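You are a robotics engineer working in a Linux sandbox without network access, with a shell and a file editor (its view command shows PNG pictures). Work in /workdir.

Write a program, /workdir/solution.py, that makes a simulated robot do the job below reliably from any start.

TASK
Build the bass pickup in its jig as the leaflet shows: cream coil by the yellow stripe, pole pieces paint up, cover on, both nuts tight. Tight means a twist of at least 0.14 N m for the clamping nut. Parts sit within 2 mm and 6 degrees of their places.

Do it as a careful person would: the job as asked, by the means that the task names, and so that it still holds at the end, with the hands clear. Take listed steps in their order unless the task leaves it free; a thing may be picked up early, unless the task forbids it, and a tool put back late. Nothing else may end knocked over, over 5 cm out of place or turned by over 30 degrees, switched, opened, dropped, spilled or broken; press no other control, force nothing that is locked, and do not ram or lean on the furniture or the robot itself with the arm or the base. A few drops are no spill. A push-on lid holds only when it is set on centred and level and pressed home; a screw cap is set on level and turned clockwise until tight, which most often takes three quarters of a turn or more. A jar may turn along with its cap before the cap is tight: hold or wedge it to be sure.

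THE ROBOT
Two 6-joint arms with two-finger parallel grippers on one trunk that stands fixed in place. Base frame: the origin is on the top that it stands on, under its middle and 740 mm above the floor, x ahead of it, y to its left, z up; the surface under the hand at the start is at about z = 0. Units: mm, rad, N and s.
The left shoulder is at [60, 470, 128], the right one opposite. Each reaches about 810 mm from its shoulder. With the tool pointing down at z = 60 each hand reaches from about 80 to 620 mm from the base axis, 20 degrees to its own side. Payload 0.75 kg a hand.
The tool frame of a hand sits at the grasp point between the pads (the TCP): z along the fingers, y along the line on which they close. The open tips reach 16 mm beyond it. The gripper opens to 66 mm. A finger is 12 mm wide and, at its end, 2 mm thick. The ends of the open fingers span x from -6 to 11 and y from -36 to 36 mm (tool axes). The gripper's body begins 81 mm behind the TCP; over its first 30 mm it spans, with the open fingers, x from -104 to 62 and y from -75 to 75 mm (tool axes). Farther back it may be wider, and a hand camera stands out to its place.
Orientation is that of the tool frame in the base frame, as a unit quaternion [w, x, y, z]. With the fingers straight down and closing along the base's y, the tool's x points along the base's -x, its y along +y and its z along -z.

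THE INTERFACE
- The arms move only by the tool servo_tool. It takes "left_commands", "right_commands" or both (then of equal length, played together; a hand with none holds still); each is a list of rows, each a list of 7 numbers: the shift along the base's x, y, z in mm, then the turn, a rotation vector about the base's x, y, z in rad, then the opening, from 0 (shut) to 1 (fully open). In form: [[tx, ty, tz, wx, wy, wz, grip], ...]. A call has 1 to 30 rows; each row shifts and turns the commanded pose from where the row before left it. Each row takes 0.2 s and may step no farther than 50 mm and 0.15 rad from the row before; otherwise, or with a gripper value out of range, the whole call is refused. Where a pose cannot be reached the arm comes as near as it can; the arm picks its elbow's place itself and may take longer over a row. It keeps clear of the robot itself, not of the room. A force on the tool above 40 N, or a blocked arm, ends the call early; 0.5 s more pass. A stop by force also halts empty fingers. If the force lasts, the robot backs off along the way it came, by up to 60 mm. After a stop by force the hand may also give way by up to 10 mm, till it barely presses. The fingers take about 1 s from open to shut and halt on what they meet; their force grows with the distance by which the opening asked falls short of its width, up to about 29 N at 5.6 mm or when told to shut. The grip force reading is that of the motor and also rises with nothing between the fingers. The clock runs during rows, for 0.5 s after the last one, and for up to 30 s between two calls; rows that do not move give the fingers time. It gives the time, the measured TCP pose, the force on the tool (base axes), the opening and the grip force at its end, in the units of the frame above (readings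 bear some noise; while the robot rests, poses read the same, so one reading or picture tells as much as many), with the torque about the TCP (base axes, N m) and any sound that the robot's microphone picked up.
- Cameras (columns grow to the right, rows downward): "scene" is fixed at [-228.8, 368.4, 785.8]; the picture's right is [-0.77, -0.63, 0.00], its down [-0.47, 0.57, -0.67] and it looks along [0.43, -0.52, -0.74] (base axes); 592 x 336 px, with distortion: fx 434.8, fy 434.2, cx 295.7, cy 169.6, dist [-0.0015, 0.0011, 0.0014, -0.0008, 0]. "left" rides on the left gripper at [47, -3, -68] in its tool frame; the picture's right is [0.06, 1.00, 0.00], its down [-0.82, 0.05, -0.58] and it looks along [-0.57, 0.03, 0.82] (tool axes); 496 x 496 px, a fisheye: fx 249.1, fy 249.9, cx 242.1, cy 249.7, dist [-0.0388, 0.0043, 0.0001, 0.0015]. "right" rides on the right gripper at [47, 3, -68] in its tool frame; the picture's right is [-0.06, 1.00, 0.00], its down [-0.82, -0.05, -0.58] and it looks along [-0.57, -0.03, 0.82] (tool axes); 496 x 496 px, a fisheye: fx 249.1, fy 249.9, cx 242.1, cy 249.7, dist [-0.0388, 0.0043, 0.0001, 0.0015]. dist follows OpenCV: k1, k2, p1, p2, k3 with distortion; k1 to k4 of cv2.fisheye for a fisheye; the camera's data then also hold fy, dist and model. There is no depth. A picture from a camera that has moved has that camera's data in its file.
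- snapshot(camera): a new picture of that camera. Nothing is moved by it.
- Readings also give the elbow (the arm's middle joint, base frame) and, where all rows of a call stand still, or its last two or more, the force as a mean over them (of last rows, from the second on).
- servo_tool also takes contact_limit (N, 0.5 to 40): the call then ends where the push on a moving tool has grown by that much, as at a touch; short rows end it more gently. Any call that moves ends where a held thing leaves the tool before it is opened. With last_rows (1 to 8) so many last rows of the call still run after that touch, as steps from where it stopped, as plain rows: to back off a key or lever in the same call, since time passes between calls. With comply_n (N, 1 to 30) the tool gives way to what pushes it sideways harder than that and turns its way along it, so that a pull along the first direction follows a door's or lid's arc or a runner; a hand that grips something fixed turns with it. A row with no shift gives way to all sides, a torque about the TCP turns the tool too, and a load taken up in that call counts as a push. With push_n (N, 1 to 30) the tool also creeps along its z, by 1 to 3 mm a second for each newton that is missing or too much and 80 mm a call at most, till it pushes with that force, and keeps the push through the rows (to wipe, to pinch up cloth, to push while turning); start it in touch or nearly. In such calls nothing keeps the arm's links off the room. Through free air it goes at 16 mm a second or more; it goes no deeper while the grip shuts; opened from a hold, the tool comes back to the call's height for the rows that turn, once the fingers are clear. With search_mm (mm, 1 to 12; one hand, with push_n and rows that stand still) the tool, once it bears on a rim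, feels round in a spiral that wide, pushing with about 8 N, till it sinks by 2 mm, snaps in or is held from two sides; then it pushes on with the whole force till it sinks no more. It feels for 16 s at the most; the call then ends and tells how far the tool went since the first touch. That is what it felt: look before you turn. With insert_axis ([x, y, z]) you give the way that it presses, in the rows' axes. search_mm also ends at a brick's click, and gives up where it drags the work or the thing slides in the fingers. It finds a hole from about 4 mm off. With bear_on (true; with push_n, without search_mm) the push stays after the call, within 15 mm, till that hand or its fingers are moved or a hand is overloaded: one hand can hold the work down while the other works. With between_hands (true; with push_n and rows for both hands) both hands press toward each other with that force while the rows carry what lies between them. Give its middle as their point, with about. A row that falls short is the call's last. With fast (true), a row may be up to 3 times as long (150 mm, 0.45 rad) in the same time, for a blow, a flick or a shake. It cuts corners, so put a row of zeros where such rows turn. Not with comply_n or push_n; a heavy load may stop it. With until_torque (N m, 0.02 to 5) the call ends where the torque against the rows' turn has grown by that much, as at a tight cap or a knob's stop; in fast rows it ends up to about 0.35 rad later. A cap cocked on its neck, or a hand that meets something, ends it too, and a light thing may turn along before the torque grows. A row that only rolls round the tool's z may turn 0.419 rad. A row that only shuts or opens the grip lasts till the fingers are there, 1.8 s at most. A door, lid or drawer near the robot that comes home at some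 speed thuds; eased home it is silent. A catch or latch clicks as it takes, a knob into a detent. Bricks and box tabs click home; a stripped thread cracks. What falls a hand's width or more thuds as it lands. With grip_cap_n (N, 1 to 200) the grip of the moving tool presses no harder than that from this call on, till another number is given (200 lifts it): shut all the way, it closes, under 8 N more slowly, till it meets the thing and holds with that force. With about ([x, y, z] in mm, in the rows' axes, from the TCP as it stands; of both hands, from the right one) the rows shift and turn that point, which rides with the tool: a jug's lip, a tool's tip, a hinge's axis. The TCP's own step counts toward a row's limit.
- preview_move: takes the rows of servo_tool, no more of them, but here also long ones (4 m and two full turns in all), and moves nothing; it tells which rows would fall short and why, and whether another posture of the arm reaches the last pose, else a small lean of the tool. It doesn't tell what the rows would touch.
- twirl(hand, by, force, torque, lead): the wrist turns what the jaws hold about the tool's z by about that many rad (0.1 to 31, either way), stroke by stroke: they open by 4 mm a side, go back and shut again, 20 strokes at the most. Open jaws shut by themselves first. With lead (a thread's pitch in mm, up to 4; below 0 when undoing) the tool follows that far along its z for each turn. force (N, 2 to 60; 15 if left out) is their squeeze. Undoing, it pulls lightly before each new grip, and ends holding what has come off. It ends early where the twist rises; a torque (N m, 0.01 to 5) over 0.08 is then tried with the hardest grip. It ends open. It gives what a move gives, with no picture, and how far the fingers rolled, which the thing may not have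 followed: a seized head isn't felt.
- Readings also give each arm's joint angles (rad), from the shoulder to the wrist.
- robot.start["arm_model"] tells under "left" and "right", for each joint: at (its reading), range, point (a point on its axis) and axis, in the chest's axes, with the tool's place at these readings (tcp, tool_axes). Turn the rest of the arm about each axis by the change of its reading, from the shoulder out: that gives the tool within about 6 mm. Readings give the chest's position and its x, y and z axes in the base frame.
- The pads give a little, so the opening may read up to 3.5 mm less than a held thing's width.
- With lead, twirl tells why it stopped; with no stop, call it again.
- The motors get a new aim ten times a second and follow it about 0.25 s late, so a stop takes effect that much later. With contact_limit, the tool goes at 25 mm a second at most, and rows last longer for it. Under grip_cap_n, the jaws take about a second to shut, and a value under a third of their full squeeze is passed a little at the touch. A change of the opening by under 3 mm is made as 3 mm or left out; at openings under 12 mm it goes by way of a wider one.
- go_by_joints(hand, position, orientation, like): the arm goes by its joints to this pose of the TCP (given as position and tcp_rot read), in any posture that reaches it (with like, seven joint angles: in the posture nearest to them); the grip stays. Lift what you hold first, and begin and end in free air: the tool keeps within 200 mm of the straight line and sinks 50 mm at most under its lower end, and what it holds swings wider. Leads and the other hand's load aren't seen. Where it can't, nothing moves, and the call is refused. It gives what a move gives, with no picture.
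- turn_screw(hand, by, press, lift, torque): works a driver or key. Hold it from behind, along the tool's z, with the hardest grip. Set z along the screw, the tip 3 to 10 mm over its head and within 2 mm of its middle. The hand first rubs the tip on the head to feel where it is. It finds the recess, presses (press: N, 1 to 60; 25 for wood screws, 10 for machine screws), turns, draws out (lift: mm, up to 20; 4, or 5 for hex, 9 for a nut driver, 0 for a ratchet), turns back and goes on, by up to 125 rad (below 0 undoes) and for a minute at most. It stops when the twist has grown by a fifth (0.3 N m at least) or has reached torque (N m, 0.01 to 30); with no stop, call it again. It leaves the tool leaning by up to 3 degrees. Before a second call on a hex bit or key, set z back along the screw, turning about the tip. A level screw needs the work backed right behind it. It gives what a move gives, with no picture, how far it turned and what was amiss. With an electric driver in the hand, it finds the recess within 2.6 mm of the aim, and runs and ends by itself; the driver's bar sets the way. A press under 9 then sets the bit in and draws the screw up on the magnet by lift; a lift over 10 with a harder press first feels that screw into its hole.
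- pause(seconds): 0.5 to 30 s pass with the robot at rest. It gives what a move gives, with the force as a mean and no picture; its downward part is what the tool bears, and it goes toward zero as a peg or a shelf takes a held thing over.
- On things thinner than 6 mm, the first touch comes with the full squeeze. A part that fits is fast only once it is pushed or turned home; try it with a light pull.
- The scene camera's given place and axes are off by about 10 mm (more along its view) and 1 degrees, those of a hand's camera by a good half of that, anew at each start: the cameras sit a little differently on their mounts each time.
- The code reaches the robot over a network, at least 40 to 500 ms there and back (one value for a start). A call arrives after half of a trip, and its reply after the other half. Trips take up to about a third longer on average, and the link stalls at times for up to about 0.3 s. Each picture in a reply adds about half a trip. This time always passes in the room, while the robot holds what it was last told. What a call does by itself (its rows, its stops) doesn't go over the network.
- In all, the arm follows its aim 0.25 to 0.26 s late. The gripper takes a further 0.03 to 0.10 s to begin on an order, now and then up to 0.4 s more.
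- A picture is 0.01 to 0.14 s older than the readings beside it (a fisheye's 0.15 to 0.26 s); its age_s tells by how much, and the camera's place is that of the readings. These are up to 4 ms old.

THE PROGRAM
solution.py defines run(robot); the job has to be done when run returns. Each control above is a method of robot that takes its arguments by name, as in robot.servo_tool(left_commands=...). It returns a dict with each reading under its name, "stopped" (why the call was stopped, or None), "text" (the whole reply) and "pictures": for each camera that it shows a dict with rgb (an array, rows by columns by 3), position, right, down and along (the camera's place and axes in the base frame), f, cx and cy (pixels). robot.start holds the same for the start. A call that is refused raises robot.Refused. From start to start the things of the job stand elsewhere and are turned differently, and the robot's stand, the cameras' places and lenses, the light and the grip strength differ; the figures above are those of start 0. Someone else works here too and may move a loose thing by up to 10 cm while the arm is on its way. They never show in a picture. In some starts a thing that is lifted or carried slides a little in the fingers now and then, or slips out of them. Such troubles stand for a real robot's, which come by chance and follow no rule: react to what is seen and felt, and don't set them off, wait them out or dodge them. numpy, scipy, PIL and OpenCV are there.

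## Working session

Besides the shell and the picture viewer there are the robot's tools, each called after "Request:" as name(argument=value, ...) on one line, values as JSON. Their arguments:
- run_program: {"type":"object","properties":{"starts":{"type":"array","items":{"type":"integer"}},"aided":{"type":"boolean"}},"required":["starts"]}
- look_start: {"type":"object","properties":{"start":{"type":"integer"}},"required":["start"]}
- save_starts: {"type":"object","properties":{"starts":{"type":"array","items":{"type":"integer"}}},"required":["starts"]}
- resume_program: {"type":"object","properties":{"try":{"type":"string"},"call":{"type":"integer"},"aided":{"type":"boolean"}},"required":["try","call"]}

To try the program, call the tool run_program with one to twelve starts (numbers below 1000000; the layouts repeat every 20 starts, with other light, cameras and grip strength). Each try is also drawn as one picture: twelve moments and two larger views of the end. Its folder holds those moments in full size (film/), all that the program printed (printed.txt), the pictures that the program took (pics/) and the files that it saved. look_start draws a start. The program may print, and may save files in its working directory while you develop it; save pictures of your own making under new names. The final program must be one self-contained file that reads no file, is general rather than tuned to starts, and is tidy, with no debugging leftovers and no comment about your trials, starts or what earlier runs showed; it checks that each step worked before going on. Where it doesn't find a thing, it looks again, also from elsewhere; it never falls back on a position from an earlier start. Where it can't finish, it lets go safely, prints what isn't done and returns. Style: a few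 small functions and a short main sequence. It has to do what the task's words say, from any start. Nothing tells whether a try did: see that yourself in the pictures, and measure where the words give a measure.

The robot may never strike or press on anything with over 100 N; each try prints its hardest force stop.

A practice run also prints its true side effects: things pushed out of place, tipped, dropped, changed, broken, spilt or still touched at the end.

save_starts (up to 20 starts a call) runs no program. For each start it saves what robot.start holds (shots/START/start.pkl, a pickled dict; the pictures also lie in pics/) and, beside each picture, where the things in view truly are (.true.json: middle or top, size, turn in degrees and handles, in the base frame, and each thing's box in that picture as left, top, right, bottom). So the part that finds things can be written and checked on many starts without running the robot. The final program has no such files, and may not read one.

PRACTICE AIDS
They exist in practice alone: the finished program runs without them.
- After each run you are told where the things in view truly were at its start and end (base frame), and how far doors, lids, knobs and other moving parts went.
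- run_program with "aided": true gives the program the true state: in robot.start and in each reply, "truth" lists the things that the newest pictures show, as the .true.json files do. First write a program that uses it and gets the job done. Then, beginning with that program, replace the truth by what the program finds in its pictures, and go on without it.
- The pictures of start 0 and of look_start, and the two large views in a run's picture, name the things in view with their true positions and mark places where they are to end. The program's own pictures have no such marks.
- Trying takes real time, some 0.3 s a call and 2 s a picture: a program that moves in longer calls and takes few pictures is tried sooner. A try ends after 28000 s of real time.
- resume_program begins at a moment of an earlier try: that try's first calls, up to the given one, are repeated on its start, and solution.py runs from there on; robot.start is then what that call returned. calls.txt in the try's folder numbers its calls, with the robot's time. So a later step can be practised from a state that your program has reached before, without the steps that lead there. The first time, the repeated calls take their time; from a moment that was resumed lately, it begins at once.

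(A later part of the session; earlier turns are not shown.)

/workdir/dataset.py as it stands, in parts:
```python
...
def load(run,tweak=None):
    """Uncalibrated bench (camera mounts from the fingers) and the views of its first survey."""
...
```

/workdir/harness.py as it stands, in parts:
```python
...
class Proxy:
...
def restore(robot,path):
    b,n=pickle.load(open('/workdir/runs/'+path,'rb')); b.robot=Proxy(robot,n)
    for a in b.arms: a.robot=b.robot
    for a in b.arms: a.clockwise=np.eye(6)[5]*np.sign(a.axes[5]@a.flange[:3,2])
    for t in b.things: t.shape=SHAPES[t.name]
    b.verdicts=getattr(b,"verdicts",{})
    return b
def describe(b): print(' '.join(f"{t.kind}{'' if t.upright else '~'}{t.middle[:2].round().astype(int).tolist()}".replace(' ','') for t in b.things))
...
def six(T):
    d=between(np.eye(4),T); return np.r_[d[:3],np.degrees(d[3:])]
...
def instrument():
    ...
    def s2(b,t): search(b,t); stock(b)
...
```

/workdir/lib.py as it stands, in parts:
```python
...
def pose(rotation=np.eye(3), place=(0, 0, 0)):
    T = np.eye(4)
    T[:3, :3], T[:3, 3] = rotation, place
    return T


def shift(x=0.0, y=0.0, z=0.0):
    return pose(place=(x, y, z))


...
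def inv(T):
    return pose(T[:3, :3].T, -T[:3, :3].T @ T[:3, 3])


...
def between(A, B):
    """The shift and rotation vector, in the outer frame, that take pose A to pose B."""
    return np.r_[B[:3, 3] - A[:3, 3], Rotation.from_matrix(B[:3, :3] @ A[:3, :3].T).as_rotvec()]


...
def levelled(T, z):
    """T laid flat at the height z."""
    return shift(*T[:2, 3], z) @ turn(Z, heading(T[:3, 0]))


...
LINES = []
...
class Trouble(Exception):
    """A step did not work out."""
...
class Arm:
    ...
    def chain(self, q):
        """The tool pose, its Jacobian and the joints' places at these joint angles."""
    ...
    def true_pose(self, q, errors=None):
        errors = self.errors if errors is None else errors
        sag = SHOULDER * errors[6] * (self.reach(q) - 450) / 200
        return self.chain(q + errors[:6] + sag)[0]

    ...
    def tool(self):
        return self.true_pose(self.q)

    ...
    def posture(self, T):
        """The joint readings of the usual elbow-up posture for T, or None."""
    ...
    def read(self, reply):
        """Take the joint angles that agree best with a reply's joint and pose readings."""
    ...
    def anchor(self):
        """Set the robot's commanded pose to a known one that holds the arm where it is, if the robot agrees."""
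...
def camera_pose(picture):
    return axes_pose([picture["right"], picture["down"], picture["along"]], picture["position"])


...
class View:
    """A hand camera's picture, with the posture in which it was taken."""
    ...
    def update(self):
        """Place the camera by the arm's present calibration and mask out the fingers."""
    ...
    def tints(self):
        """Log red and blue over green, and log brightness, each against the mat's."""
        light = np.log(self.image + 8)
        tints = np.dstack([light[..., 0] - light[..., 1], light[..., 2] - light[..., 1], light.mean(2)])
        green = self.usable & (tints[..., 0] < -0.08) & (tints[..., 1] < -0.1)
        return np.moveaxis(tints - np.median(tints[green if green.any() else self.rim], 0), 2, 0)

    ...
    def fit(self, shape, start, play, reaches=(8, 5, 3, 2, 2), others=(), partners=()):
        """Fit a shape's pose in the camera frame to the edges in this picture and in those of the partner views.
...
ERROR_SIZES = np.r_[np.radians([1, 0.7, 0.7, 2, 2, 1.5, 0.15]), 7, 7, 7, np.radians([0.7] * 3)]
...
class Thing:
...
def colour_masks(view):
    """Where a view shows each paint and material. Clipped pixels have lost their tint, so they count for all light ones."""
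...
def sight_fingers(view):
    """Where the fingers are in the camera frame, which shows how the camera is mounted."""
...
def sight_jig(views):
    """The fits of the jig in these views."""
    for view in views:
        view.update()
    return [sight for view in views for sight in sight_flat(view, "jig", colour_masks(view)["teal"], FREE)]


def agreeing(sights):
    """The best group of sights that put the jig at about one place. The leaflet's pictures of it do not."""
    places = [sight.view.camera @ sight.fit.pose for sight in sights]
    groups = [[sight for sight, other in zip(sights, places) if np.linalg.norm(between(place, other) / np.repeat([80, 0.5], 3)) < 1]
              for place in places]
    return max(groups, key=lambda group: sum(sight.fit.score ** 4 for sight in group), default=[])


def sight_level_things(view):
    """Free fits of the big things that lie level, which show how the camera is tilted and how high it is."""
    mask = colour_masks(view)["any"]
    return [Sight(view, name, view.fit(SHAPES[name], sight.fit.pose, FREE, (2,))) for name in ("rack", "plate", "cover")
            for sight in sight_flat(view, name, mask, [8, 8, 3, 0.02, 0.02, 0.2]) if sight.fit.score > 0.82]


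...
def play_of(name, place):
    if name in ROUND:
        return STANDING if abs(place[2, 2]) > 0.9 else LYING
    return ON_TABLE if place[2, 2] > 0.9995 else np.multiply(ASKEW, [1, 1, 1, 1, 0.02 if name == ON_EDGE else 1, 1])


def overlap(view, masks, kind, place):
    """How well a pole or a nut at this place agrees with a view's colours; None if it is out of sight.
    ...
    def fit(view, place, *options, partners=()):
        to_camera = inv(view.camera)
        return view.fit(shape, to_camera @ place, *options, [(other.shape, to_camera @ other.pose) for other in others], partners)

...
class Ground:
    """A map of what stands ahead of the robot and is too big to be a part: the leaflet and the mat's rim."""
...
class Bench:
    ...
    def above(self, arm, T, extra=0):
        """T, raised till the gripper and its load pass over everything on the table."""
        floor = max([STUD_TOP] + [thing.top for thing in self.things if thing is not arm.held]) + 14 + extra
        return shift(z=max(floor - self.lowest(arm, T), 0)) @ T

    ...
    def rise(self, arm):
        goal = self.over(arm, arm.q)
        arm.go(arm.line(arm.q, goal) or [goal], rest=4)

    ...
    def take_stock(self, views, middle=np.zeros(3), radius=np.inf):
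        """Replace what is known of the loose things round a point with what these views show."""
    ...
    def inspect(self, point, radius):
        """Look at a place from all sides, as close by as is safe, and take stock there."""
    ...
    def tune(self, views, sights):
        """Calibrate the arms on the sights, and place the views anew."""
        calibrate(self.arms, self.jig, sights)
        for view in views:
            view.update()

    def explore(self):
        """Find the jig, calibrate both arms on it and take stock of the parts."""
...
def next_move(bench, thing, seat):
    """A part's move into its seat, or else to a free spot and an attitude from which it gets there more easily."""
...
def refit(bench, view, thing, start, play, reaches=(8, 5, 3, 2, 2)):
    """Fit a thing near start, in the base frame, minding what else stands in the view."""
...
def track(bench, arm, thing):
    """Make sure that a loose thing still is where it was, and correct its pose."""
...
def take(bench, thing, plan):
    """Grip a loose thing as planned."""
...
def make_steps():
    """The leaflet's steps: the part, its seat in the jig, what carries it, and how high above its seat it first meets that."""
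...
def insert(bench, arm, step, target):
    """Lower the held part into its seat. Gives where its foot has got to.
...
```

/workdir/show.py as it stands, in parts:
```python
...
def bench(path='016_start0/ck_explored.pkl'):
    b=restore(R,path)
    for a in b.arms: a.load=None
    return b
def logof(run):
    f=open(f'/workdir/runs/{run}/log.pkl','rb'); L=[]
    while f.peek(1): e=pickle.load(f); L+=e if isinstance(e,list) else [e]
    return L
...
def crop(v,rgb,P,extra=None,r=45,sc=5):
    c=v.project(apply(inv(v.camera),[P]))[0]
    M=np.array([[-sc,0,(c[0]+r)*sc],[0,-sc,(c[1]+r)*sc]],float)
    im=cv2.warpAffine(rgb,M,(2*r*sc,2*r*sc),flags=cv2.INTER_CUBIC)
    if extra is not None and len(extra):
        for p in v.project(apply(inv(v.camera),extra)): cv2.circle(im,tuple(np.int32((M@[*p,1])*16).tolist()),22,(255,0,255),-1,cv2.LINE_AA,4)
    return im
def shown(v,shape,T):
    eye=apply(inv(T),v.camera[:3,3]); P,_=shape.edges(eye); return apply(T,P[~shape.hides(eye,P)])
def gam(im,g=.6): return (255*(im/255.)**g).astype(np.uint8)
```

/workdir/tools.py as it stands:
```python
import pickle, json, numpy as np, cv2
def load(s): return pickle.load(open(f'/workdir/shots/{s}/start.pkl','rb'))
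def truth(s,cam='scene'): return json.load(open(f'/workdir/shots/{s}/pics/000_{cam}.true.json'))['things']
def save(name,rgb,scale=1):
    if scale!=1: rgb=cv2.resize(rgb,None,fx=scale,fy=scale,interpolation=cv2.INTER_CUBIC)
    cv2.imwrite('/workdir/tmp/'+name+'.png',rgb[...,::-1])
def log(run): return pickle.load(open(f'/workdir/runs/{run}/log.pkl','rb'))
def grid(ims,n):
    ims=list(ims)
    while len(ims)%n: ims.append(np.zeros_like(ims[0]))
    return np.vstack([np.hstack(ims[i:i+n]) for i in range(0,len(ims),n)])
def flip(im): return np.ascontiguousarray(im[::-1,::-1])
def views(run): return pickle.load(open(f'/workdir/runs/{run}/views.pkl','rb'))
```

View /workdir/tmp/s2.png

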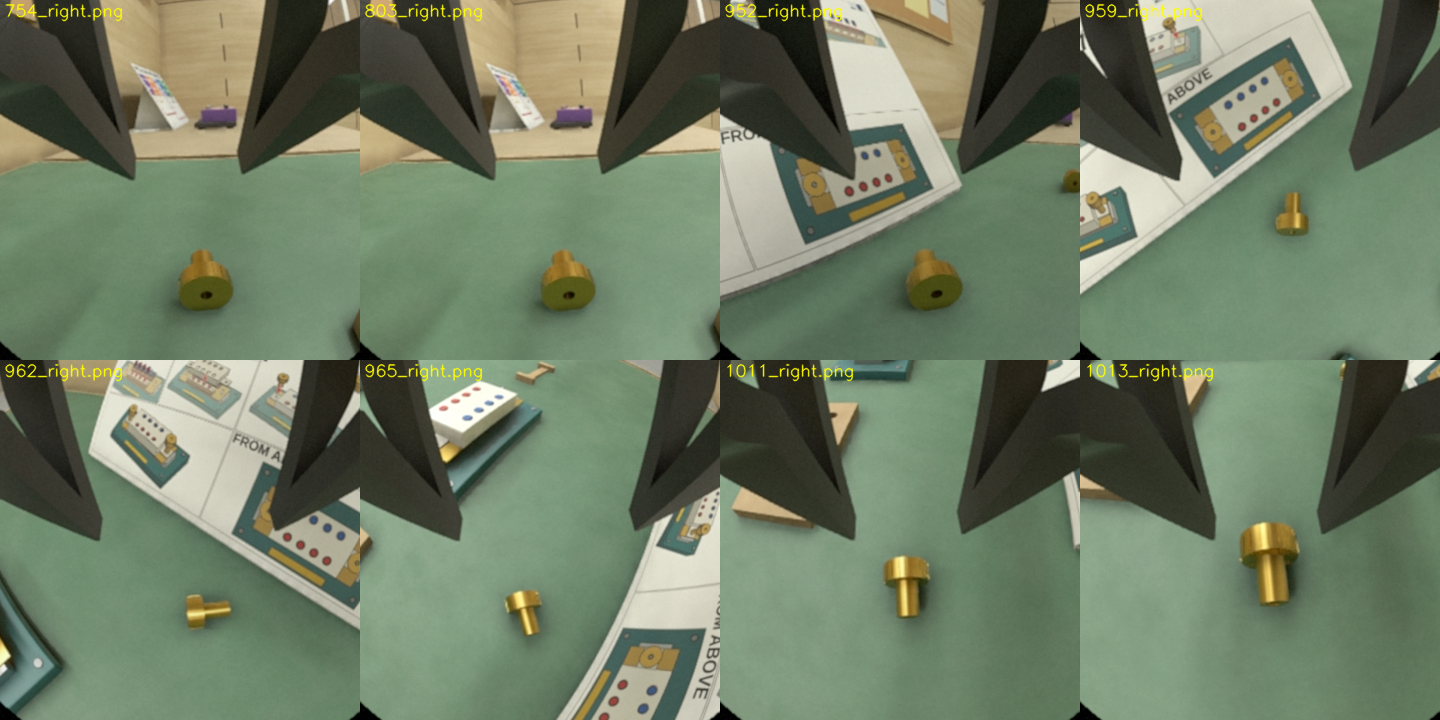

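```bash
cd /workdir && cat > q4.py <<'E'
from show import *
import json
b=bench('102_start104/ck_explored.pkl'); a=b.arms[1]; ims=[]
for n,(x,y) in ((754,(196,296)),(952,(204,294))):
    f=f'runs/101_start104/pics/{n}_right'; pic=json.load(open(f+'.json')); pic['rgb']=cv2.imread(f+'.png')[...,::-1]
    v=View(a,pic); t=v.tints(); X,Y=495-(x+68),495-(y+100)
    print(n,'face',t[:,Y,X],t[:,Y-5,X-15],'rim',t[:,Y+25,X-5],'mat',t[:,Y,X+50],v.image[Y,X],v.image[Y,X+50])
    m=colour_masks(v)['nut']; ims+= [pic['rgb'][Y-40:Y+70,X-65:X+45],np.dstack([m[Y-40:Y+70,X-65:X+45]*255]*3).astype(np.uint8)]
cv2.imwrite('tmp/s2.png',cv2.resize(np.hstack(ims)[...,::-1],None,fx=3,fy=3))
E
python q4.py
```

```text
754 face [ 0.21 -0.94 -0.88] [ 0.22 -0.95 -0.92] rim [ 0.62 -0.98 -0.55] mat [-0.02 -0.   -0.11] [53.24 55.64 10.49] [ 74.45 100.83  73.15]
952 face [ 0.21 -0.98 -0.81] [ 0.23 -0.92 -0.82] rim [ 0.55 -0.75 -0.09] mat [-0.02 -0.01 -0.15] [46.73 49.94  8.49] [57.42 79.36 57.4 ]
```

View /workdir/tmp/s2.png

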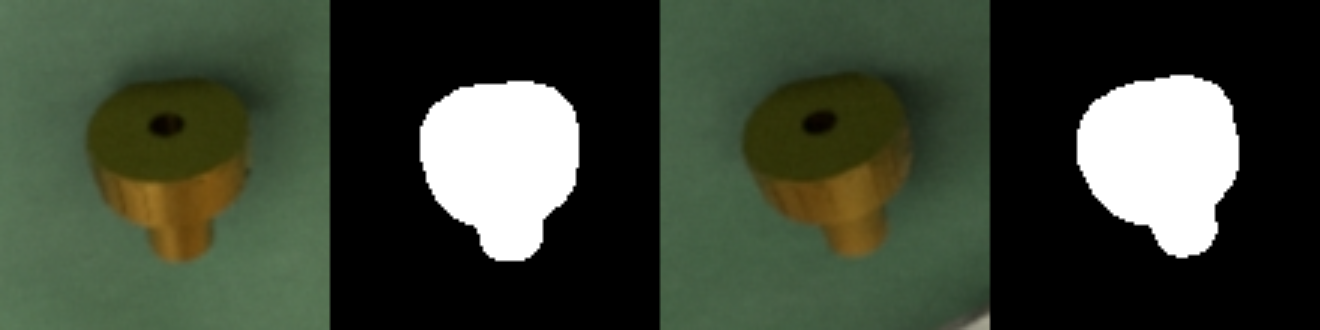

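```bash
cd /workdir && cat > q4.py <<'E'
from show import *
import json
b=bench('102_start104/ck_explored.pkl'); a=b.arms[1]; ims=[]
for n in (754,803,952):
    f=f'runs/101_start104/pics/{n}_right'; pic=json.load(open(f+'.json')); pic['rgb']=cv2.imread(f+'.png')[...,::-1]
    T=camera_pose(pic)@inv(a.nominal_mount); e=a.errors; a.errors=0*e; q=a.posture(T); a.errors=e; a.q=q; a.width=39
    v=View(a,pic); masks=colour_masks(v)
    nut=min((t for t in b.things if t.kind=='nut'),key=lambda t:np.linalg.norm(t.middle-a.tool[:3,3]))
    print(n,q,a.tool[:3,3],nut.middle,nut.pose[:3,2],a.tool[:3,2])
    best=None
    for x,y in ((0,0),(4,0),(-4,0),(0,4),(0,-4),(8,0),(-8,0),(0,8),(0,-8)):
        s=shift(x,y)@nut.pose; fit=refit(b,v,nut,s,play_of('nut',s)); o=overlap(v,masks,'nut',fit.pose)
        print('  ',x,y,round(fit.score,2),fit.count,o and round(o,2),(fit.pose-nut.pose)[:3,3])
        if best is None or fit.score+(o or 0)>best[0]: best=fit.score+(o or 0),fit.pose
    ims+=[crop(v,gam(pic['rgb']),nut.middle,shown(v,nut.shape,P),r=55,sc=3) for P in (nut.pose,best[1])]
save('s2',grid(ims,2))
E
python q4.py
```

```text
754 [ 0.77  0.37  1.78 -0.66  1.48  2.33] [ 391.18 -324.99   83.32] [ 389.74 -341.47   10.79] [-0.11  0.99 -0.  ] [ 0.14 -0.7  -0.7 ]
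   0 0 0.7 55 0.93 [ 0.19 -0.92  0.17]
   4 0 0.53 41 0.9 [ 2.8  -0.74  0.02]
   -4 0 0.75 59 0.93 [ 0.18 -0.94  0.17]
   0 4 0.72 57 0.93 [ 0.13 -0.87  0.21]
   0 -4 0.67 53 0.93 [ 0.16 -1.    0.13]
   8 0 0.19 15 0.49 [ 5.42 -0.5   0.02]
   -8 0 0.23 18 0.41 [-6.85 -1.57  0.02]
   0 8 0.33 27 0.54 [0.14 8.97 0.02]
   0 -8 0.3 24 0.63 [  1.02 -12.21   0.06]
803 [ 0.76  0.38  1.76 -0.65  1.5   2.34] [ 392.42 -324.86   84.14] [ 389.74 -341.47   10.79] [-0.11  0.99 -0.  ] [ 0.13 -0.7  -0.7 ]
   0 0 0.54 43 0.94 [ 0.62 -1.25  0.2 ]
   4 0 0.16 13 0.72 [ 3.64 -0.64  0.  ]
   -4 0 0.61 48 0.9 [-0.72 -1.72  0.06]
   0 4 0.34 27 0.77 [0.7  1.92 0.03]
   0 -4 0.57 45 0.94 [ 0.28 -1.36  0.15]
   8 0 0.22 17 0.48 [ 5.23 -0.73  0.03]
   -8 0 0.15 12 0.4 [-7.66 -1.24  0.01]
   0 8 0.33 27 0.54 [0.49 8.53 0.03]
   0 -8 0.44 35 0.93 [ 0.93 -2.9  -0.06]
952 [ 0.97  0.81  1.   -0.76  1.6   1.93] [ 463.73 -135.47   83.54] [ 465.89 -153.26   10.84] [-0.64  0.77 -0.  ] [ 0.43 -0.57 -0.7 ]
   0 0 0.61 48 0.92 [ 1.56 -1.54  0.13]
   4 0 0.63 50 0.92 [ 1.61 -1.54  0.12]
   -4 0 0.15 12 0.65 [-1.61 -0.31  0.  ]
   0 4 0.53 42 0.92 [ 1.6  -1.3   0.18]
   0 -4 0.62 49 0.92 [ 1.58 -1.58  0.1 ]
   8 0 0.22 18 0.46 [ 8.53  3.12 -0.04]
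   -8 0 0.11 9 0.44 [-8.93 -0.25  0.01]
   0 8 0.2 16 0.52 [-0.52  7.51  0.02]
   0 -8 0.14 11 0.64 [ 0.96 -4.94 -0.04]
```

View /workdir/tmp/s2.png

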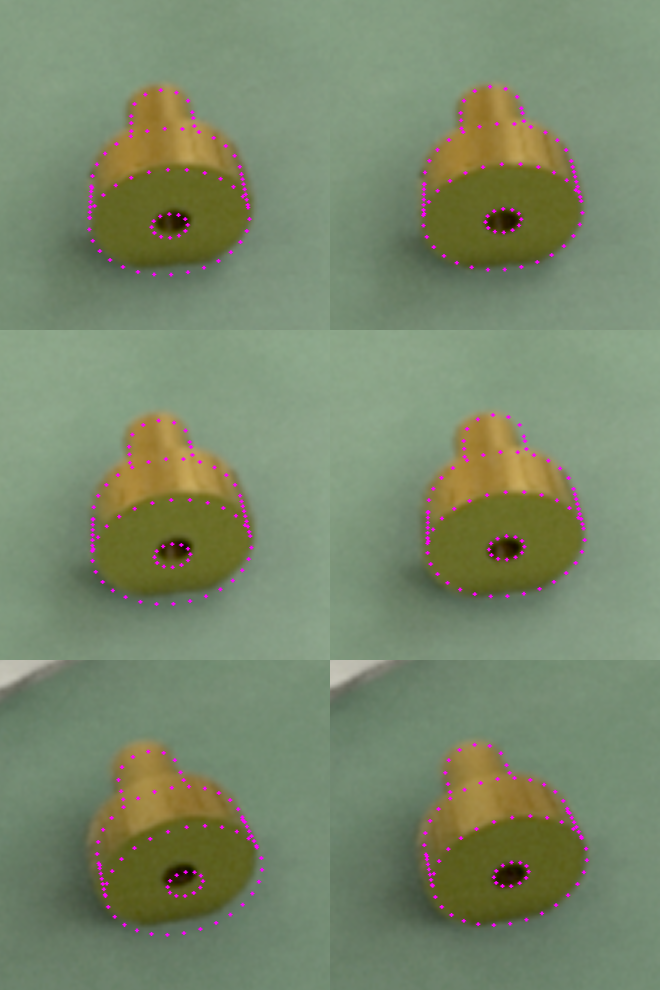

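```bash
cd /workdir && sed -n '730,762p' runs/101_start104/calls.txt | tr '\n' ';' ; cat > q4.py <<'E'
from show import *
import json
b=bench('102_start104/ck_s11.pkl'); a=b.arms[1]; ims=[]
def view(n,w):
    f=f'runs/101_start104/pics/{n}_right'; pic=json.load(open(f+'.json')); pic['rgb']=cv2.imread(f+'.png')[...,::-1]
    T=camera_pose(pic)@inv(a.nominal_mount); e=a.errors; a.errors=0*e; q=a.posture(T); a.errors=e; a.q=q; a.width=w
    return View(a,pic),pic
describe(b)
for group,n in (((736,739,742,745),754),((786,789,792,795),803),((934,937,940,943),952)):
    v,pic=view(n,39); p=a.tool[:3,3]
    nut=min((t for t in b.things if t.kind=='nut'),key=lambda t:np.linalg.norm(t.middle-p))
    b.take_stock([view(k,66)[0] for k in group],nut.middle,25); describe(b)
    nut=min((t for t in b.things if t.kind=='nut'),key=lambda t:np.linalg.norm(t.middle-p))
    print(n,nut.pose,nut.bottom)
    P=shift(z=max(-nut.bottom,0))@nut.pose; masks=colour_masks(v)
    for x,y in ((0,0),(4,0),(-4,0),(0,4),(0,-4)):
        s=shift(x,y)@P; fit=refit(b,v,nut,s,play_of('nut',s)); o=overlap(v,masks,'nut',fit.pose)
        print('  ',x,y,round(fit.score,2),fit.count,o and round(o,2),(fit.pose-nut.pose)[:3,3])
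E
python q4.py 2>&1 | cut -c1-400
```

```text
730 884.8 s servo_tool;731 885.9 s servo_tool;732 886.0 s snapshot;733 899.4 s go_by_joints;734 902.4 s servo_tool;735 903.6 s servo_tool;736 903.6 s snapshot;737 906.9 s servo_tool;738 908.1 s servo_tool;739 908.1 s snapshot;740 911.2 s servo_tool;741 912.3 s servo_tool;742 912.4 s snapshot;743 915.4 s servo_tool;744 916.6 s servo_tool;745 916.6 s snapshot;746 929.8 s go_by_joints;747 930.1 s preview_move;748 932.7 s servo_tool;749 939.3 s servo_tool;750 942.2 s servo_tool;751 944.8 s servo_tool;752 945.8 s servo_tool;753 945.8 s snapshot;754 947.3 s servo_tool;755 948.3 s servo_tool;756 950.0 s servo_tool;757 950.9 s go_by_joints;758 954.0 s servo_tool;759 955.2 s servo_tool;760 955.2 s snapshot;761 958.5 s servo_tool;762 959.6 s servo_tool;jig[315,-3] rack[286,-238] nut~[466,-153] nut~[390,-341] stand[288,233] plate[315,-3] cream[298,-3] black[331,-3] blue[331,-32] blue[331,-13] blue[331,6] blue[332,25] red[298,-31] red[298,-12] red[298,7] red[299,26] cover[315,-3]
jig[315,-3] rack[286,-238] nut~[466,-153] stand[288,233] plate[315,-3] cream[298,-3] black[331,-3] blue[331,-32] blue[331,-13] blue[331,6] blue[332,25] red[298,-31] red[298,-12] red[298,7] red[299,26] cover[315,-3] nut~[391,-341]
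754 [[  -0.     -0.99   -0.14  392.75]
 [   0.     -0.14    0.99 -355.84]
 [  -1.     -0.      0.     11.18]
 [   0.      0.      0.      1.  ]] -0.5929419185951765
   0 0 0.8 63 0.94 [-1.06 -0.47  0.7 ]
   4 0 0.22 17 0.7 [ 3.75 -0.1   0.59]
   -4 0 0.81 64 0.94 [-1.12 -0.47  0.7 ]
   0 4 0.81 64 0.94 [-1.04 -0.42  0.73]
   0 -4 0.8 63 0.94 [-1.04 -0.51  0.67]
jig[315,-3] rack[286,-238] nut~[466,-153] stand[288,233] plate[315,-3] cream[298,-3] black[331,-3] blue[331,-32] blue[331,-13] blue[331,6] blue[332,25] red[298,-31] red[298,-12] red[298,7] red[299,26] cover[315,-3] nut~[390,-341]
803 [[  -0.     -0.99   -0.14  392.55]
 [   0.     -0.14    0.99 -355.91]
 [  -1.     -0.      0.     10.98]
 [   0.      0.      0.      1.  ]] -0.8210909797713057
   0 0 0.67 53 0.94 [-0.59 -0.65  1.01]
   4 0 0.3 24 0.65 [3.75 0.12 0.82]
   -4 0 0.65 51 0.94 [-0.76 -0.68  1.  ]
   0 4 0.73 58 0.93 [-0.12 -0.54  1.  ]
   0 -4 0.68 54 0.94 [-0.57 -0.72  0.97]
jig[315,-3] rack[286,-238] stand[288,233] plate[315,-3] cream[298,-3] black[331,-3] blue[331,-32] blue[331,-13] blue[331,6] blue[332,25] red[298,-31] red[298,-12] red[298,7] red[299,26] cover[315,-3] nut~[390,-341] nut~[468,-153]
952 [[  -0.     -0.78   -0.62  477.01]
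 [   0.     -0.62    0.78 -164.6 ]
 [  -1.      0.      0.     11.28]
 [   0.      0.      0.      1.  ]] -0.5017193686313437
   0 0 0.67 53 0.93 [-0.25 -0.61  0.63]
   4 0 0.53 41 0.95 [ 0.02 -0.67  0.66]
   -4 0 0.67 53 0.93 [-0.29 -0.61  0.64]
   0 4 0.39 31 0.91 [-0.03 -0.44  0.54]
   0 -4 0.65 51 0.93 [-0.24 -0.7   0.58]
```

```bash
cd /workdir && cat > q5.py <<'E'
from show import *
import json,glob,os
b=bench('102_start104/ck_s11.pkl'); good=[a.errors.copy() for a in b.arms]; things=b.things; jig0=b.jig.pose.copy()
def view(n,w=66):
    f=glob.glob(f'runs/101_start104/pics/{n:03d}_*t.png')[0][:-4]; a=b.arms['right' in f]; pic=json.load(open(f+'.json')); pic['rgb']=cv2.imread(f+'.png')[...,::-1]
    T=camera_pose(pic)@inv(a.nominal_mount); e=a.errors; a.errors=0*e; q=a.posture(T); a.errors=e; a.q=q; a.width=w
    return View(a,pic),pic
ns=[11,16,20,24,27,34,39,43,47,52,57,60,64,68,72,78,82,85,89,92,97,101,107,110]
for a in b.arms: a.errors=np.zeros(13)
V=[view(n)[0] for n in ns]; fingers=[]
for a in b.arms:
    mine=[v for v in V[:10] if v.arm is a]
    fingers.append(max((sight_fingers(v) for v in mine[-3:]),key=lambda s:s.fit.count)); a.errors[7:]=between(np.eye(4),inv(a.nominal_mount@fingers[-1].fit.pose))
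S=agreeing(sight_jig(V[:-4])); best=max(S,key=lambda s:s.fit.count); b.jig=Thing('jig',levelled(best.view.camera@best.fit.pose,0))
b.tune(V,fingers+S); b.tune(V,fingers+S+[s for v in V for s in sight_level_things(v)])
print((b.arms[1].errors/ERROR_SIZES).round(2)); print((good[1]/ERROR_SIZES).round(2)); print(b.jig.pose[:3,3],jig0[:3,3])
a=b.arms[1]; ims=[]
for group,n in (((736,739,742,745),754),((786,789,792,795),803),((934,937,940,943),952)):
    v,pic=view(n,39); p=a.tool[:3,3]
    nut=min((t for t in b.things if t.kind=='nut'),key=lambda t:np.linalg.norm(t.middle-p))
    b.take_stock([view(k,66)[0] for k in group],nut.middle,25)
    nut=min((t for t in b.things if t.kind=='nut'),key=lambda t:np.linalg.norm(t.middle-p))
    print(n,nut.middle,nut.pose[:3,2],pic.get('age_s'))
    P=shift(z=max(-nut.bottom,0))@nut.pose; masks=colour_masks(v)
    for x,y in ((0,0),(4,0),(-4,0),(0,4),(0,-4)):
        s=shift(x,y)@P; fit=refit(b,v,nut,s,play_of('nut',s)); o=overlap(v,masks,'nut',fit.pose)
        print('  ',x,y,round(fit.score,2),fit.count,o and round(o,2),(fit.pose-nut.pose)[:3,3])
E
python q5.py 2>&1 | cut -c1-200
cat > solution.py <<'E'
def run(robot):
    s=robot.start; print({k:v for k,v in s.items() if k.startswith('right_')})
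    r=robot.snapshot(camera='right'); print({k:v for k,v in r.items() if k.startswith('right_')}); print({k:v for k,v in r['pictures']['right'].items() if k!='rgb'})
E
cat runs/101_start104/pics/803_right.json
```

```text
[-0.79 -0.41  0.08  0.18  0.51  1.58 -0.86  0.47  0.16  0.81  0.45 -0.23  0.35]
[-0.76 -0.3  -0.14  0.15  0.58  1.58 -1.12  0.48  0.16  0.79  0.27 -0.12  0.26]
[314.76  -3.38   0.  ] [314.74  -3.02   0.  ]
754 [ 390.29 -340.97   11.33] [-0.14  0.99  0.  ] 0.195
   0 0 0.84 66 0.94 [-1.14 -0.62  0.54]
   4 0 0.19 15 0.69 [ 3.7  -0.57  0.47]
   -4 0 0.81 64 0.93 [-1.16 -0.61  0.54]
   0 4 0.81 64 0.94 [-1.12 -0.55  0.58]
   0 -4 0.84 66 0.94 [-1.11 -0.65  0.51]
803 [ 390.23 -341.13   11.13] [-0.14  0.99  0.  ] 0.195
   0 0 0.75 59 0.93 [-0.74 -0.68  0.85]
   4 0 0.3 24 0.65 [ 3.53 -0.08  0.67]
   -4 0 0.75 59 0.93 [-0.89 -0.72  0.84]
   0 4 0.73 58 0.93 [-0.44 -0.6   0.84]
   0 -4 0.75 59 0.94 [-0.78 -0.76  0.82]
952 [ 467.54 -152.98   11.48] [-0.62  0.78  0.  ] 0.206
   0 0 0.67 53 0.94 [-0.26 -0.44  0.45]
   4 0 0.47 37 0.94 [-0.06 -0.73  0.36]
   -4 0 0.67 53 0.94 [-0.26 -0.41  0.46]
   0 4 0.6 47 0.95 [-0.21 -0.32  0.52]
   0 -4 0.68 54 0.94 [-0.24 -0.49  0.41]
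{"position": [378.8, -238.5, 97.0], "right": [0.985, 0.1669, 0.0438], "down": [-0.0131, -0.1807, 0.9835], "along": [0.172, -0.9693, -0.1758], "f": 249.1, "cx": 242.1, "cy": 249.7, "fy": 249.9, "dist": [-0.0388, 0.0043, 0.0001, 0.0015], "model": "fisheye", "age_s": 0.195}
```

Request:
resume_program(try="101_start104", call=752)

```text
start 104: the program ran to its end; ended at 946 s after 1 calls; force stops 0; side effects: none; picture: runs/103_start104/film.png
truly, at the start (base frame, mm): pickup baseplate middle [283.0, 235.0, 18.0], turned -90.0 degrees; pickup coil middle [353.0, 139.0, 6.0], turned 3.0 degrees; pole piece middle [173.0, -217.0, 10.0], turned 56.0 degrees; pole piece middle [161.0, -257.0, 10.0], turned -20.0 degrees; pole piece middle [245.0, -256.0, 10.0], turned 78.0 degrees; pole piece middle [304.0, -280.0, 14.0], turned -90.0 degrees; pickup coil middle [374.0, 355.0, 6.0], turned -120.0 degrees; pole piece middle [327.0, -144.0, 10.0], turned -153.0 degrees; pole piece middle [187.0, -182.0, 10.0], turned -105.0 degrees; pole piece middle [213.0, -101.0, 10.0], turned -8.0 degrees; pole piece middle [304.0, -250.0, 14.0], turned -90.0 degrees; pickup cover middle [476.0, 210.0, 10.0], turned -97.0 degrees; clamping nut middle [467.0, -148.0, 11.0], turned -49.0 degrees; clamping nut middle [392.0, -337.0, 11.0], turned -81.0 degrees; leaflet middle [633.0, -102.0, 133.0], turned -97.0 degrees
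truly, at the end (base frame, mm): pickup baseplate middle [313.0, -1.0, 32.0], turned -90.0 degrees; pickup coil middle [296.0, 0.0, 36.0], turned 90.0 degrees; pole piece middle [296.0, -10.0, 40.0], turned -73.0 degrees; pole piece middle [296.0, 28.0, 40.0], turned -168.0 degrees; pole piece middle [296.0, 9.0, 40.0], turned 165.0 degrees; pickup coil middle [329.0, 0.0, 36.0], turned -90.0 degrees; pole piece middle [330.0, -29.0, 40.0], turned -135.0 degrees; pole piece middle [330.0, -10.0, 40.0], turned 137.0 degrees; pole piece middle [329.0, 9.0, 40.0], turned -135.0 degrees; pole piece middle [330.0, 29.0, 40.0], turned 163.0 degrees; pickup cover middle [314.0, -1.0, 40.0], turned -90.0 degrees; clamping nut middle [467.0, -148.0, 11.0], turned -49.0 degrees; clamping nut middle [392.0, -337.0, 11.0], turned -81.0 degrees; leaflet middle [633.0, -102.0, 133.0], turned -97.0 degrees
{'right_position': [393.0, -318.7, 80.9], 'right_tcp_rot': [0.297, 0.582, 0.719, -0.239], 'right_ft_force': [-8.9, -6.7, 0.4], 'right_mean force': [-8.72, -7.71, 0.5], 'right_ft_torque': [0.28, -0.02, 0.06], 'right_gripper_width': 39.0, 'right_finger_force': 0.0, 'right_joint angles': [0.761, 0.379, 0.0, 1.763, -0.646, 1.496, 2.339], 'right_elbow': [179.8, -354.9, 385.2]}
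{}
{'position': array([ 378.8, -238.4,   96.7]), 'right': array([0.985 , 0.1671, 0.044 ]), 'down': array([-0.0132, -0.1807,  0.9835]), 'along': array([ 0.1723, -0.9692, -0.1758]), 'f': 249.1, 'cx': 242.1, 'cy': 249.7, 'fy': 249.9, 'dist': array([-0.0388,  0.0043,  0.0001,  0.0015]), 'model': 'fisheye', 'age_s': 0.195}
```

```bash
cd /workdir && python - <<'E'
s=open('q5.py').read()
s=s[:s.index("    P=shift(z=max")]+'''    lib.Arm.barred=lambda self,path:[False]
    plan=next_move(b,nut,b.jig.pose@make_steps()[-2].seat)
    a.q=v.q; a.opening=39
    print('  plan',plan.arm.hand,round(plan.cost,1),six(inv(a.tool)@b.above(a,plan.source@plan.grip)), plan.source[:3,3],nut.pose[:3,3])
    b.look=lambda arm:v; nut.pose=plan.source; LINES.clear()
    try: track(b,a,nut); print('  ok')
    except Trouble as t: print('  ',t)
    print('  ',[str(x)[:60] for x in LINES[-1]], [t.kind for t in b.things if np.linalg.norm(t.middle-nut.middle)<130])
'''
open('q6.py','w').write(s)
E
python q6.py 2>&1 | cut -c1-250; grep -n "def track" -A16 runs/101_start104/solution.py
```

```text
[-0.79 -0.41  0.08  0.18  0.51  1.58 -0.86  0.47  0.16  0.81  0.45 -0.23  0.35]
[-0.76 -0.3  -0.14  0.15  0.58  1.58 -1.12  0.48  0.16  0.79  0.27 -0.12  0.26]
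[314.76  -3.38   0.  ] [314.74  -3.02   0.  ]
754 [ 390.29 -340.97   11.33] [-0.14  0.99  0.  ] 0.195
  plan right 21.5 [ 1.86 -2.71  0.42  2.45  0.25  0.67] [ 392.37 -355.82   11.77] [ 392.37 -355.82   11.3 ]
  ok
   [' ', ' ', ' ', 'f', 'i', 'l', 'l', 'e', 'd', ' ', '0', '.', '9', '4'] ['nut']
803 [ 390.23 -341.13   11.13] [-0.14  0.99  0.  ] 0.195
  plan right 21.5 [ 2.33 -4.04  1.08  1.68  0.1  -0.11] [ 392.28 -355.99   11.8 ] [ 392.28 -355.99   11.13]
  ok
   [' ', ' ', ' ', 'f', 'i', 'l', 'l', 'e', 'd', ' ', '0', '.', '9', '4'] ['nut']
952 [ 467.54 -152.98   11.48] [-0.62  0.78  0.  ] 0.206
  plan right 33.4 [ 1.31 -7.82  1.07 -0.97  0.72 -2.08] [ 476.88 -164.72   11.79] [ 476.88 -164.72   11.47]
  ok
   [' ', ' ', ' ', 'f', 'i', 'l', 'l', 'e', 'd', ' ', '0', '.', '9', '4'] ['nut']
1389:def track(bench, arm, thing):
1390-    """Make sure that a loose thing still is where it was, and correct its pose."""
1391-    view = bench.look(arm)
1392-    masks = colour_masks(view)
1393-
1394-    def filled(fit):
1395-        return (overlap(view, masks, thing.kind, fit.pose) or 0) if thing.name in ROUND else fit.count / len(thing.shape.points)
1396-
1397-    starts = [shift(x, y) @ thing.pose for x, y in ((0, 0), (4, 0), (-4, 0), (0, 4), (0, -4))]
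1398-    fits = [refit(bench, view, thing, start, play_of(thing.name, start)) for start in starts]
1399-    fit = max(fits, key=lambda fit: fit.score + filled(fit))
1400-    if fit.score + filled(fit) < (1.2 if thing.upright and thing.name != "pole" else 1):
1401-        raise Trouble(f"the {thing.name} is no longer where it was")
1402-    thing.pose = fit.pose
1403-
1404-
1405-def poised(thing, grip, opening):
```

```bash
cd /workdir && cat > q7.py <<'E'
exec(open('q5.py').read().split("ns=[11")[0])
a=b.arms[1]; v,pic=view(803,39); q=a.q.copy()
a.read({'right_position': [393.0, -318.7, 80.9], 'right_tcp_rot': [0.297, 0.582, 0.719, -0.239],'right_gripper_width': 39.0,'right_joint angles': [0.761, 0.379, 0.0, 1.763, -0.646, 1.496, 2.339]})
print(q.round(4).tolist(),a.q.round(4).tolist(),six(inv(a.true_pose(q))@a.tool))
E
python q7.py; diff <(grep -v "^\s*log(" lib.py) runs/101_start104/solution.py | head -40; grep -n "def between" -A6 src/a_geometry.py; grep -n "def hides" -A32 src/c_shapes.py; grep -n "def distance" -A14 src/c_shapes.py
```

```text
[0.7599, 0.3779, 1.7623, -0.6472, 1.4958, 2.337] [0.7604, 0.3787, 1.7627, -0.6466, 1.4959, 2.339] [ 0.37 -0.27  0.17  0.05 -0.02  0.06]
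81,91d80
< def log(*items):
<     if len(items) == 4 and hasattr(items[2], "score"):
<         d = between(np.eye(4), inv(items[3]) @ items[2].pose)
<         items = items[:2] + ("%.2f" % items[2].score, items[2].count, np.r_[d[:3], np.degrees(d[3:])].round(1))
<     LINES.append(" ".join(str(np.round(item, 2) if isinstance(item, (np.ndarray, np.floating)) else item) for item in items))
<     open("log.txt", "a").write(LINES[-1] + "\n")
< 
< 
< LINES = []
< 
< 
981c970
<     """Whether a thing can be at its place: not out at the table's near edge, nor floating, nor inside another thing."""
---
>     """Whether a thing can be at its place: ahead of the robot, and neither floating nor inside another thing."""
986,987c975
<     jig = next(other for other in known if other.name == "jig")
<     return thing.middle[0] > jig.middle[0] - 300 and not inside and not floating
---
>     return thing.middle[0] > 0 and not inside and not floating
55:def between(A, B):
56-    """The shift and rotation vector, in the outer frame, that take pose A to pose B."""
57-    return np.r_[B[:3, 3] - A[:3, 3], Rotation.from_matrix(B[:3, :3] @ A[:3, :3].T).as_rotvec()]
58-
59-
60-def displaced(T, step):
61-    """T after a shift and a turn, both in the outer frame."""
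56:    def hides(self, eye, points, margin=-0.15):
57-        """Which points the thing hides from the eye."""
58-        ray = points - eye + 1e-9
59-        hidden = np.zeros(len(points), bool)
60-        for low, high in self.boxes:
61-            a, b = (low - margin - eye) / ray, (high + margin - eye) / ray
62-            enter, leave = np.minimum(a, b).max(1), np.maximum(a, b).min(1)
63-            hidden |= (enter < leave) & (enter < 1) & (leave > 0)
64-        for radius, bottom, top in self.drums:
65-            square, half = (ray[:, :2] ** 2).sum(1), ray[:, :2] @ eye[:2]
66-            root = np.sqrt(np.maximum(half ** 2 - square * (eye[:2] @ eye[:2] - (radius + margin) ** 2), 0))
67-            a, b = (bottom - margin - eye[2]) / ray[:, 2], (top + margin - eye[2]) / ray[:, 2]
68-            enter = np.maximum((-half - root) / square, np.minimum(a, b))
69-            leave = np.minimum((-half + root) / square, np.maximum(a, b))
70-            hidden |= (enter < leave) & (enter < 1) & (leave > 0)
71-        return hidden
72-
73-    def distance(self, points):
74-        """How far points lie outside the thing."""
75-        gaps = [np.abs(points - (low + high) / 2) - (high - low) / 2 for low, high in self.boxes]
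76-        gaps += [np.c_[np.hypot(points[:, 0], points[:, 1]) - radius, np.abs(points[:, 2] - (low + top) / 2) - (top - low) / 2]
77-                 for radius, low, top in self.drums]
78-        return np.min([np.linalg.norm(np.maximum(gap, 0), axis=1) + np.minimum(gap.max(1), 0) for gap in gaps], 0)
79-
80-    def solids(self):
81-        """The corner points of each convex piece."""
82-        return [np.array(list(itertools.product(*box.T))) for box in self.boxes] + [
83-            np.vstack([radius * circle(16) + z * Z for z in ends]) for radius, *ends in self.drums]
84-
85-    @functools.cached_property
86-    def corners(self):
87-        return np.vstack(self.solids())
88-
73:    def distance(self, points):
74-        """How far points lie outside the thing."""
75-        gaps = [np.abs(points - (low + high) / 2) - (high - low) / 2 for low, high in self.boxes]
76-        gaps += [np.c_[np.hypot(points[:, 0], points[:, 1]) - radius, np.abs(points[:, 2] - (low + top) / 2) - (top - low) / 2]
77-                 for radius, low, top in self.drums]
78-        return np.min([np.linalg.norm(np.maximum(gap, 0), axis=1) + np.minimum(gap.max(1), 0) for gap in gaps], 0)
79-
80-    def solids(self):
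81-        """The corner points of each convex piece."""
82-        return [np.array(list(itertools.product(*box.T))) for box in self.boxes] + [
83-            np.vstack([radius * circle(16) + z * Z for z in ends]) for radius, *ends in self.drums]
84-
85-    @functools.cached_property
86-    def corners(self):
87-        return np.vstack(self.solids())
```

```bash
cd /workdir && for d in runs/0[789]*_start* runs/10*_start*; do n=$(grep -c "no longer" $d/printed.txt 2>/dev/null); [ "${n:-0}" -gt 0 ] && echo "$d $n $(test -f $d/log.txt && echo LOG) $(grep -o 'the [a-z]* is no longer' $d/printed.txt | awk '{print $2}' | tr '\n' ' ')"; done; ls -d runs/0[789]*_start* | wc -l; grep -h -B2 "TROUBLE the nut is no longer" runs/0[789]*/log.txt | cut -c1-110 | head -40
```

```text
runs/073_start9 1 LOG pole 
runs/085_start18 1 LOG pole 
runs/089_start21 1 LOG plate 
runs/089_start25 1 LOG nut 
runs/089_start27 1 LOG cover 
runs/089_start28 1 LOG coil 
runs/090_start81 1  cover 
runs/090_start83 1  nut 
runs/091_start94 1  nut 
runs/091_start95 1  coil 
runs/099_start1028 1 LOG coil 
runs/099_start1058 1 LOG nut 
runs/099_start1093 1 LOG nut 
runs/099_start98 1 LOG pole 
runs/099_start99 6 LOG coil coil coil coil coil coil 
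runs/101_start104 3  nut nut nut 
runs/101_start105 1  cover 
runs/101_start109 1  coil 
80
[160] track nut 0.00 0 [-0.   1.1 -0.2 -3.4 -0.  -0. ]
   filled 0
TROUBLE the nut is no longer where it was
--
[109] track nut 0.00 0 [-0.  -0.2  0.   0.5 -0.   0. ]
   filled 0
TROUBLE the nut is no longer where it was
--
[111] track nut 0.04 4 [-0.1  4.2  6.6 -4.8 -0.  -0. ]
   filled 0
TROUBLE the nut is no longer where it was
```

```bash
cd /workdir && cat > solution.py <<'E'
import sys; sys.path.insert(0,'/workdir')
import harness, lib
from lib import *
harness.instrument()
def run(robot):
    b=harness.restore(robot,'102_start104/ck_s11.pkl'); a=b.arms[1]; b.mishaps=[]
    a.read(robot.start); a.opening=39; a.command=a.chain(a.q)[0]; a.anchor(); b.working=a
    b.use=lambda arm: arm.anchor()
    track0=lib.track
    def track(bench,arm,thing):
        print('miss',harness.six(inv(arm.tool)@bench.goal),thing.middle,thing.pose[:3,2]); track0(bench,arm,thing); print(LINES[-2:]); raise Trouble('enough')
    lib.track=track
    for near in ([390,-341,11],[467,-153,11]):
        b.inspect(np.array(near,float),25)
        nut=min((t for t in b.things if t.kind=='nut'),key=lambda t:np.linalg.norm(t.middle-near))
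        plan=next_move(b,nut,b.jig.pose@make_steps()[-2].seat)
        try: take(b,nut,plan)
        except Trouble as t: print(t)
        b.rise(a)
E
```

```text
(no output)
```

Request:
resume_program(try="101_start104", call=752)

```text
start 104: the program ran to its end; ended at 1035 s after 85 calls; force stops 0; side effects: none; picture: runs/104_start104/film.png
truly, at the start (base frame, mm): pickup baseplate middle [283.0, 235.0, 18.0], turned -90.0 degrees; pickup coil middle [353.0, 139.0, 6.0], turned 3.0 degrees; pole piece middle [173.0, -217.0, 10.0], turned 56.0 degrees; pole piece middle [161.0, -257.0, 10.0], turned -20.0 degrees; pole piece middle [245.0, -256.0, 10.0], turned 78.0 degrees; pole piece middle [304.0, -280.0, 14.0], turned -90.0 degrees; pickup coil middle [374.0, 355.0, 6.0], turned -120.0 degrees; pole piece middle [327.0, -144.0, 10.0], turned -153.0 degrees; pole piece middle [187.0, -182.0, 10.0], turned -105.0 degrees; pole piece middle [213.0, -101.0, 10.0], turned -8.0 degrees; pole piece middle [304.0, -250.0, 14.0], turned -90.0 degrees; pickup cover middle [476.0, 210.0, 10.0], turned -97.0 degrees; clamping nut middle [467.0, -148.0, 11.0], turned -49.0 degrees; clamping nut middle [392.0, -337.0, 11.0], turned -81.0 degrees; leaflet middle [633.0, -102.0, 133.0], turned -97.0 degrees
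truly, at the end (base frame, mm): pickup baseplate middle [313.0, -1.0, 32.0], turned -90.0 degrees; pole piece middle [296.0, -10.0, 40.0], turned -73.0 degrees; pole piece middle [296.0, -29.0, 40.0], turned -95.0 degrees; pole piece middle [296.0, 28.0, 40.0], turned -168.0 degrees; pole piece middle [296.0, 9.0, 40.0], turned 165.0 degrees; pole piece middle [330.0, -29.0, 40.0], turned -135.0 degrees; pole piece middle [330.0, -10.0, 40.0], turned 137.0 degrees; pole piece middle [329.0, 9.0, 40.0], turned -135.0 degrees; pole piece middle [330.0, 29.0, 40.0], turned 163.0 degrees; pickup cover middle [314.0, -1.0, 40.0], turned -90.0 degrees; clamping nut middle [467.0, -148.0, 11.0], turned -49.0 degrees; clamping nut middle [392.0, -337.0, 11.0], turned -81.0 degrees; leaflet middle [633.0, -102.0, 133.0], turned -97.0 degrees
miss [-1.22  0.58 -0.08 -0.2  -0.25 -0.16] [ 390.42 -340.72   11.79] [-0.15  0.99  0.  ]
['track nut 0.81 64 [-0.2  1.1 -0.7 -0.  -0.   0. ]', '   filled 0.94']
enough
miss [-0.78 -0.08 -0.05 -0.01 -0.5  -0.01] [ 466.96 -152.53   11.79] [-0.6  0.8  0. ]
['track nut 0.78 62 [-0.2 -0.4 -1.  -3.6  0.   0. ]', '   filled 0.94']
enough
```

```bash
cd /workdir && cat > q8.py <<'E'
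from show import *
for run in ('102_start104','099_start1005','099_start1021','099_start1076','099_start1093'):
    b=bench(run+'/ck_explored.pkl'); L=logof(run); D=[]
    for e in L:
        a=b.arms[e['hand']=='right']; d=between(a.chain(e['q'])[0]@a.nominal_mount,camera_pose(e['pic'])); D.append([np.linalg.norm(d[:3]),np.degrees(np.linalg.norm(d[3:]))])
    D=np.array(D); print(run,len(D),'survey max',D[:24].max(0),'all max',D.max(0),'median',np.median(D,0),np.argsort(-D[:,0])[:4]); print('    ',(b.arms[1].errors/ERROR_SIZES).round(2))
E
python q8.py; cat > q9.py <<'E'
exec(open('q5.py').read().split("for a in b.arms: a.errors=np.zeros")[0])
import lib
for a in b.arms: a.errors=np.zeros(13)
V=[view(n)[0] for n in ns]; it=iter(V)
groups=iter([V[0:5],V[5:10],V[10:15],V[15:20],V[20:22],V[22:24]])
def views(arm,poses):
    g=next(groups); assert g[0].arm is arm
    for v in g: v.update()
    return list(g)
b.views=views
for a in b.arms: a.anchor=lambda:None; a.move=lambda T:None
b.things=[]; b.ground=Ground(); tune=b.tune
def t2(views,sights):
    tune(views,sights); print(len(sights),[(s.name,s.view.arm.hand[0],V.index(s.view),round(float(s.fit.score),2)) for s in sights if s.view.arm.hand=='right']); print((b.arms[1].errors/ERROR_SIZES).round(2))
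b.tune=t2
b.explore(); describe(b)
E
python q9.py
```

```text
102_start104 118 survey max [0.75 0.2 ] all max [0.75 0.2 ] median [0.38 0.09] [ 11  64  63 117]
     [-0.76 -0.3  -0.14  0.15  0.58  1.58 -1.12  0.48  0.16  0.79  0.27 -0.12  0.26]
099_start1005 125 survey max [0.63 0.13] all max [0.81 0.15] median [0.38 0.06] [57 62 84 67]
     [ 2.05  0.44  0.25 -1.03 -1.26 -1.11  1.63 -0.05 -0.26 -0.12  0.3  -1.1   0.84]
099_start1021 145 survey max [0.76 0.29] all max [1.15 0.31] median [0.36 0.17] [ 77 125  55  20]
     [-1.4  -0.34  1.03  1.06 -0.66 -0.56  2.07 -0.3   0.1   1.07 -0.76  0.22 -0.69]
099_start1076 175 survey max [0.67 0.28] all max [1.35 0.33] median [0.3 0.1] [117 119  51  47]
     [ 0.4  -0.06  0.29 -0.81  1.62 -0.59  0.11  0.31  0.02 -0.03  0.69 -0.2   0.04]
099_start1093 131 survey max [0.69 0.15] all max [0.79 0.17] median [0.35 0.08] [92 36 31 27]
     [-0.59 -0.63  0.21  1.48  0.47 -0.54  0.96  0.07 -0.58  0.18  0.06  0.09 -0.6 ]
15 [('fingers', 'r', 8, 1.0), ('jig', 'r', 5, 0.88), ('jig', 'r', 9, 0.87), ('jig', 'r', 10, 0.91), ('jig', 'r', 11, 0.87), ('jig', 'r', 12, 0.89), ('jig', 'r', 13, 0.88), ('jig', 'r', 14, 0.91)]
[-0.8   0.86 -1.92  0.27  0.92  1.56 -3.19  0.48  0.16  0.79  0.29 -0.13  0.23]
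44 [('fingers', 'r', 8, 1.0), ('jig', 'r', 5, 0.88), ('jig', 'r', 9, 0.87), ('jig', 'r', 10, 0.91), ('jig', 'r', 11, 0.87), ('jig', 'r', 12, 0.89), ('jig', 'r', 13, 0.88), ('jig', 'r', 14, 0.91), ('rack', 'r', 5, 0.99), ('rack', 'r', 6, 0.97), ('rack', 'r', 7, 0.97), ('rack', 'r', 8, 0.97), ('rack', 'r', 9, 0.99), ('plate', 'r', 9, 0.89), ('rack', 'r', 10, 0.98), ('plate', 'r', 11, 0.83), ('cover', 'r', 12, 0.97), ('rack', 'r', 13, 0.96), ('rack', 'r', 22, 0.98), ('rack', 'r', 23, 0.97)]
[-0.8  -0.42  0.09  0.18  0.51  1.58 -0.83  0.47  0.16  0.81  0.45 -0.23  0.35]
jig[315,-3] rack[286,-238] plate[288,232] cover[480,203] cream[358,135] black[380,351] red[159,-258] red[171,-219] red[242,-259] red[301,-282] blue[326,-147] blue[213,-102] blue[187,-182] blue[302,-253] nut~[466,-154] nut~[390,-341] stand[288,232]
```

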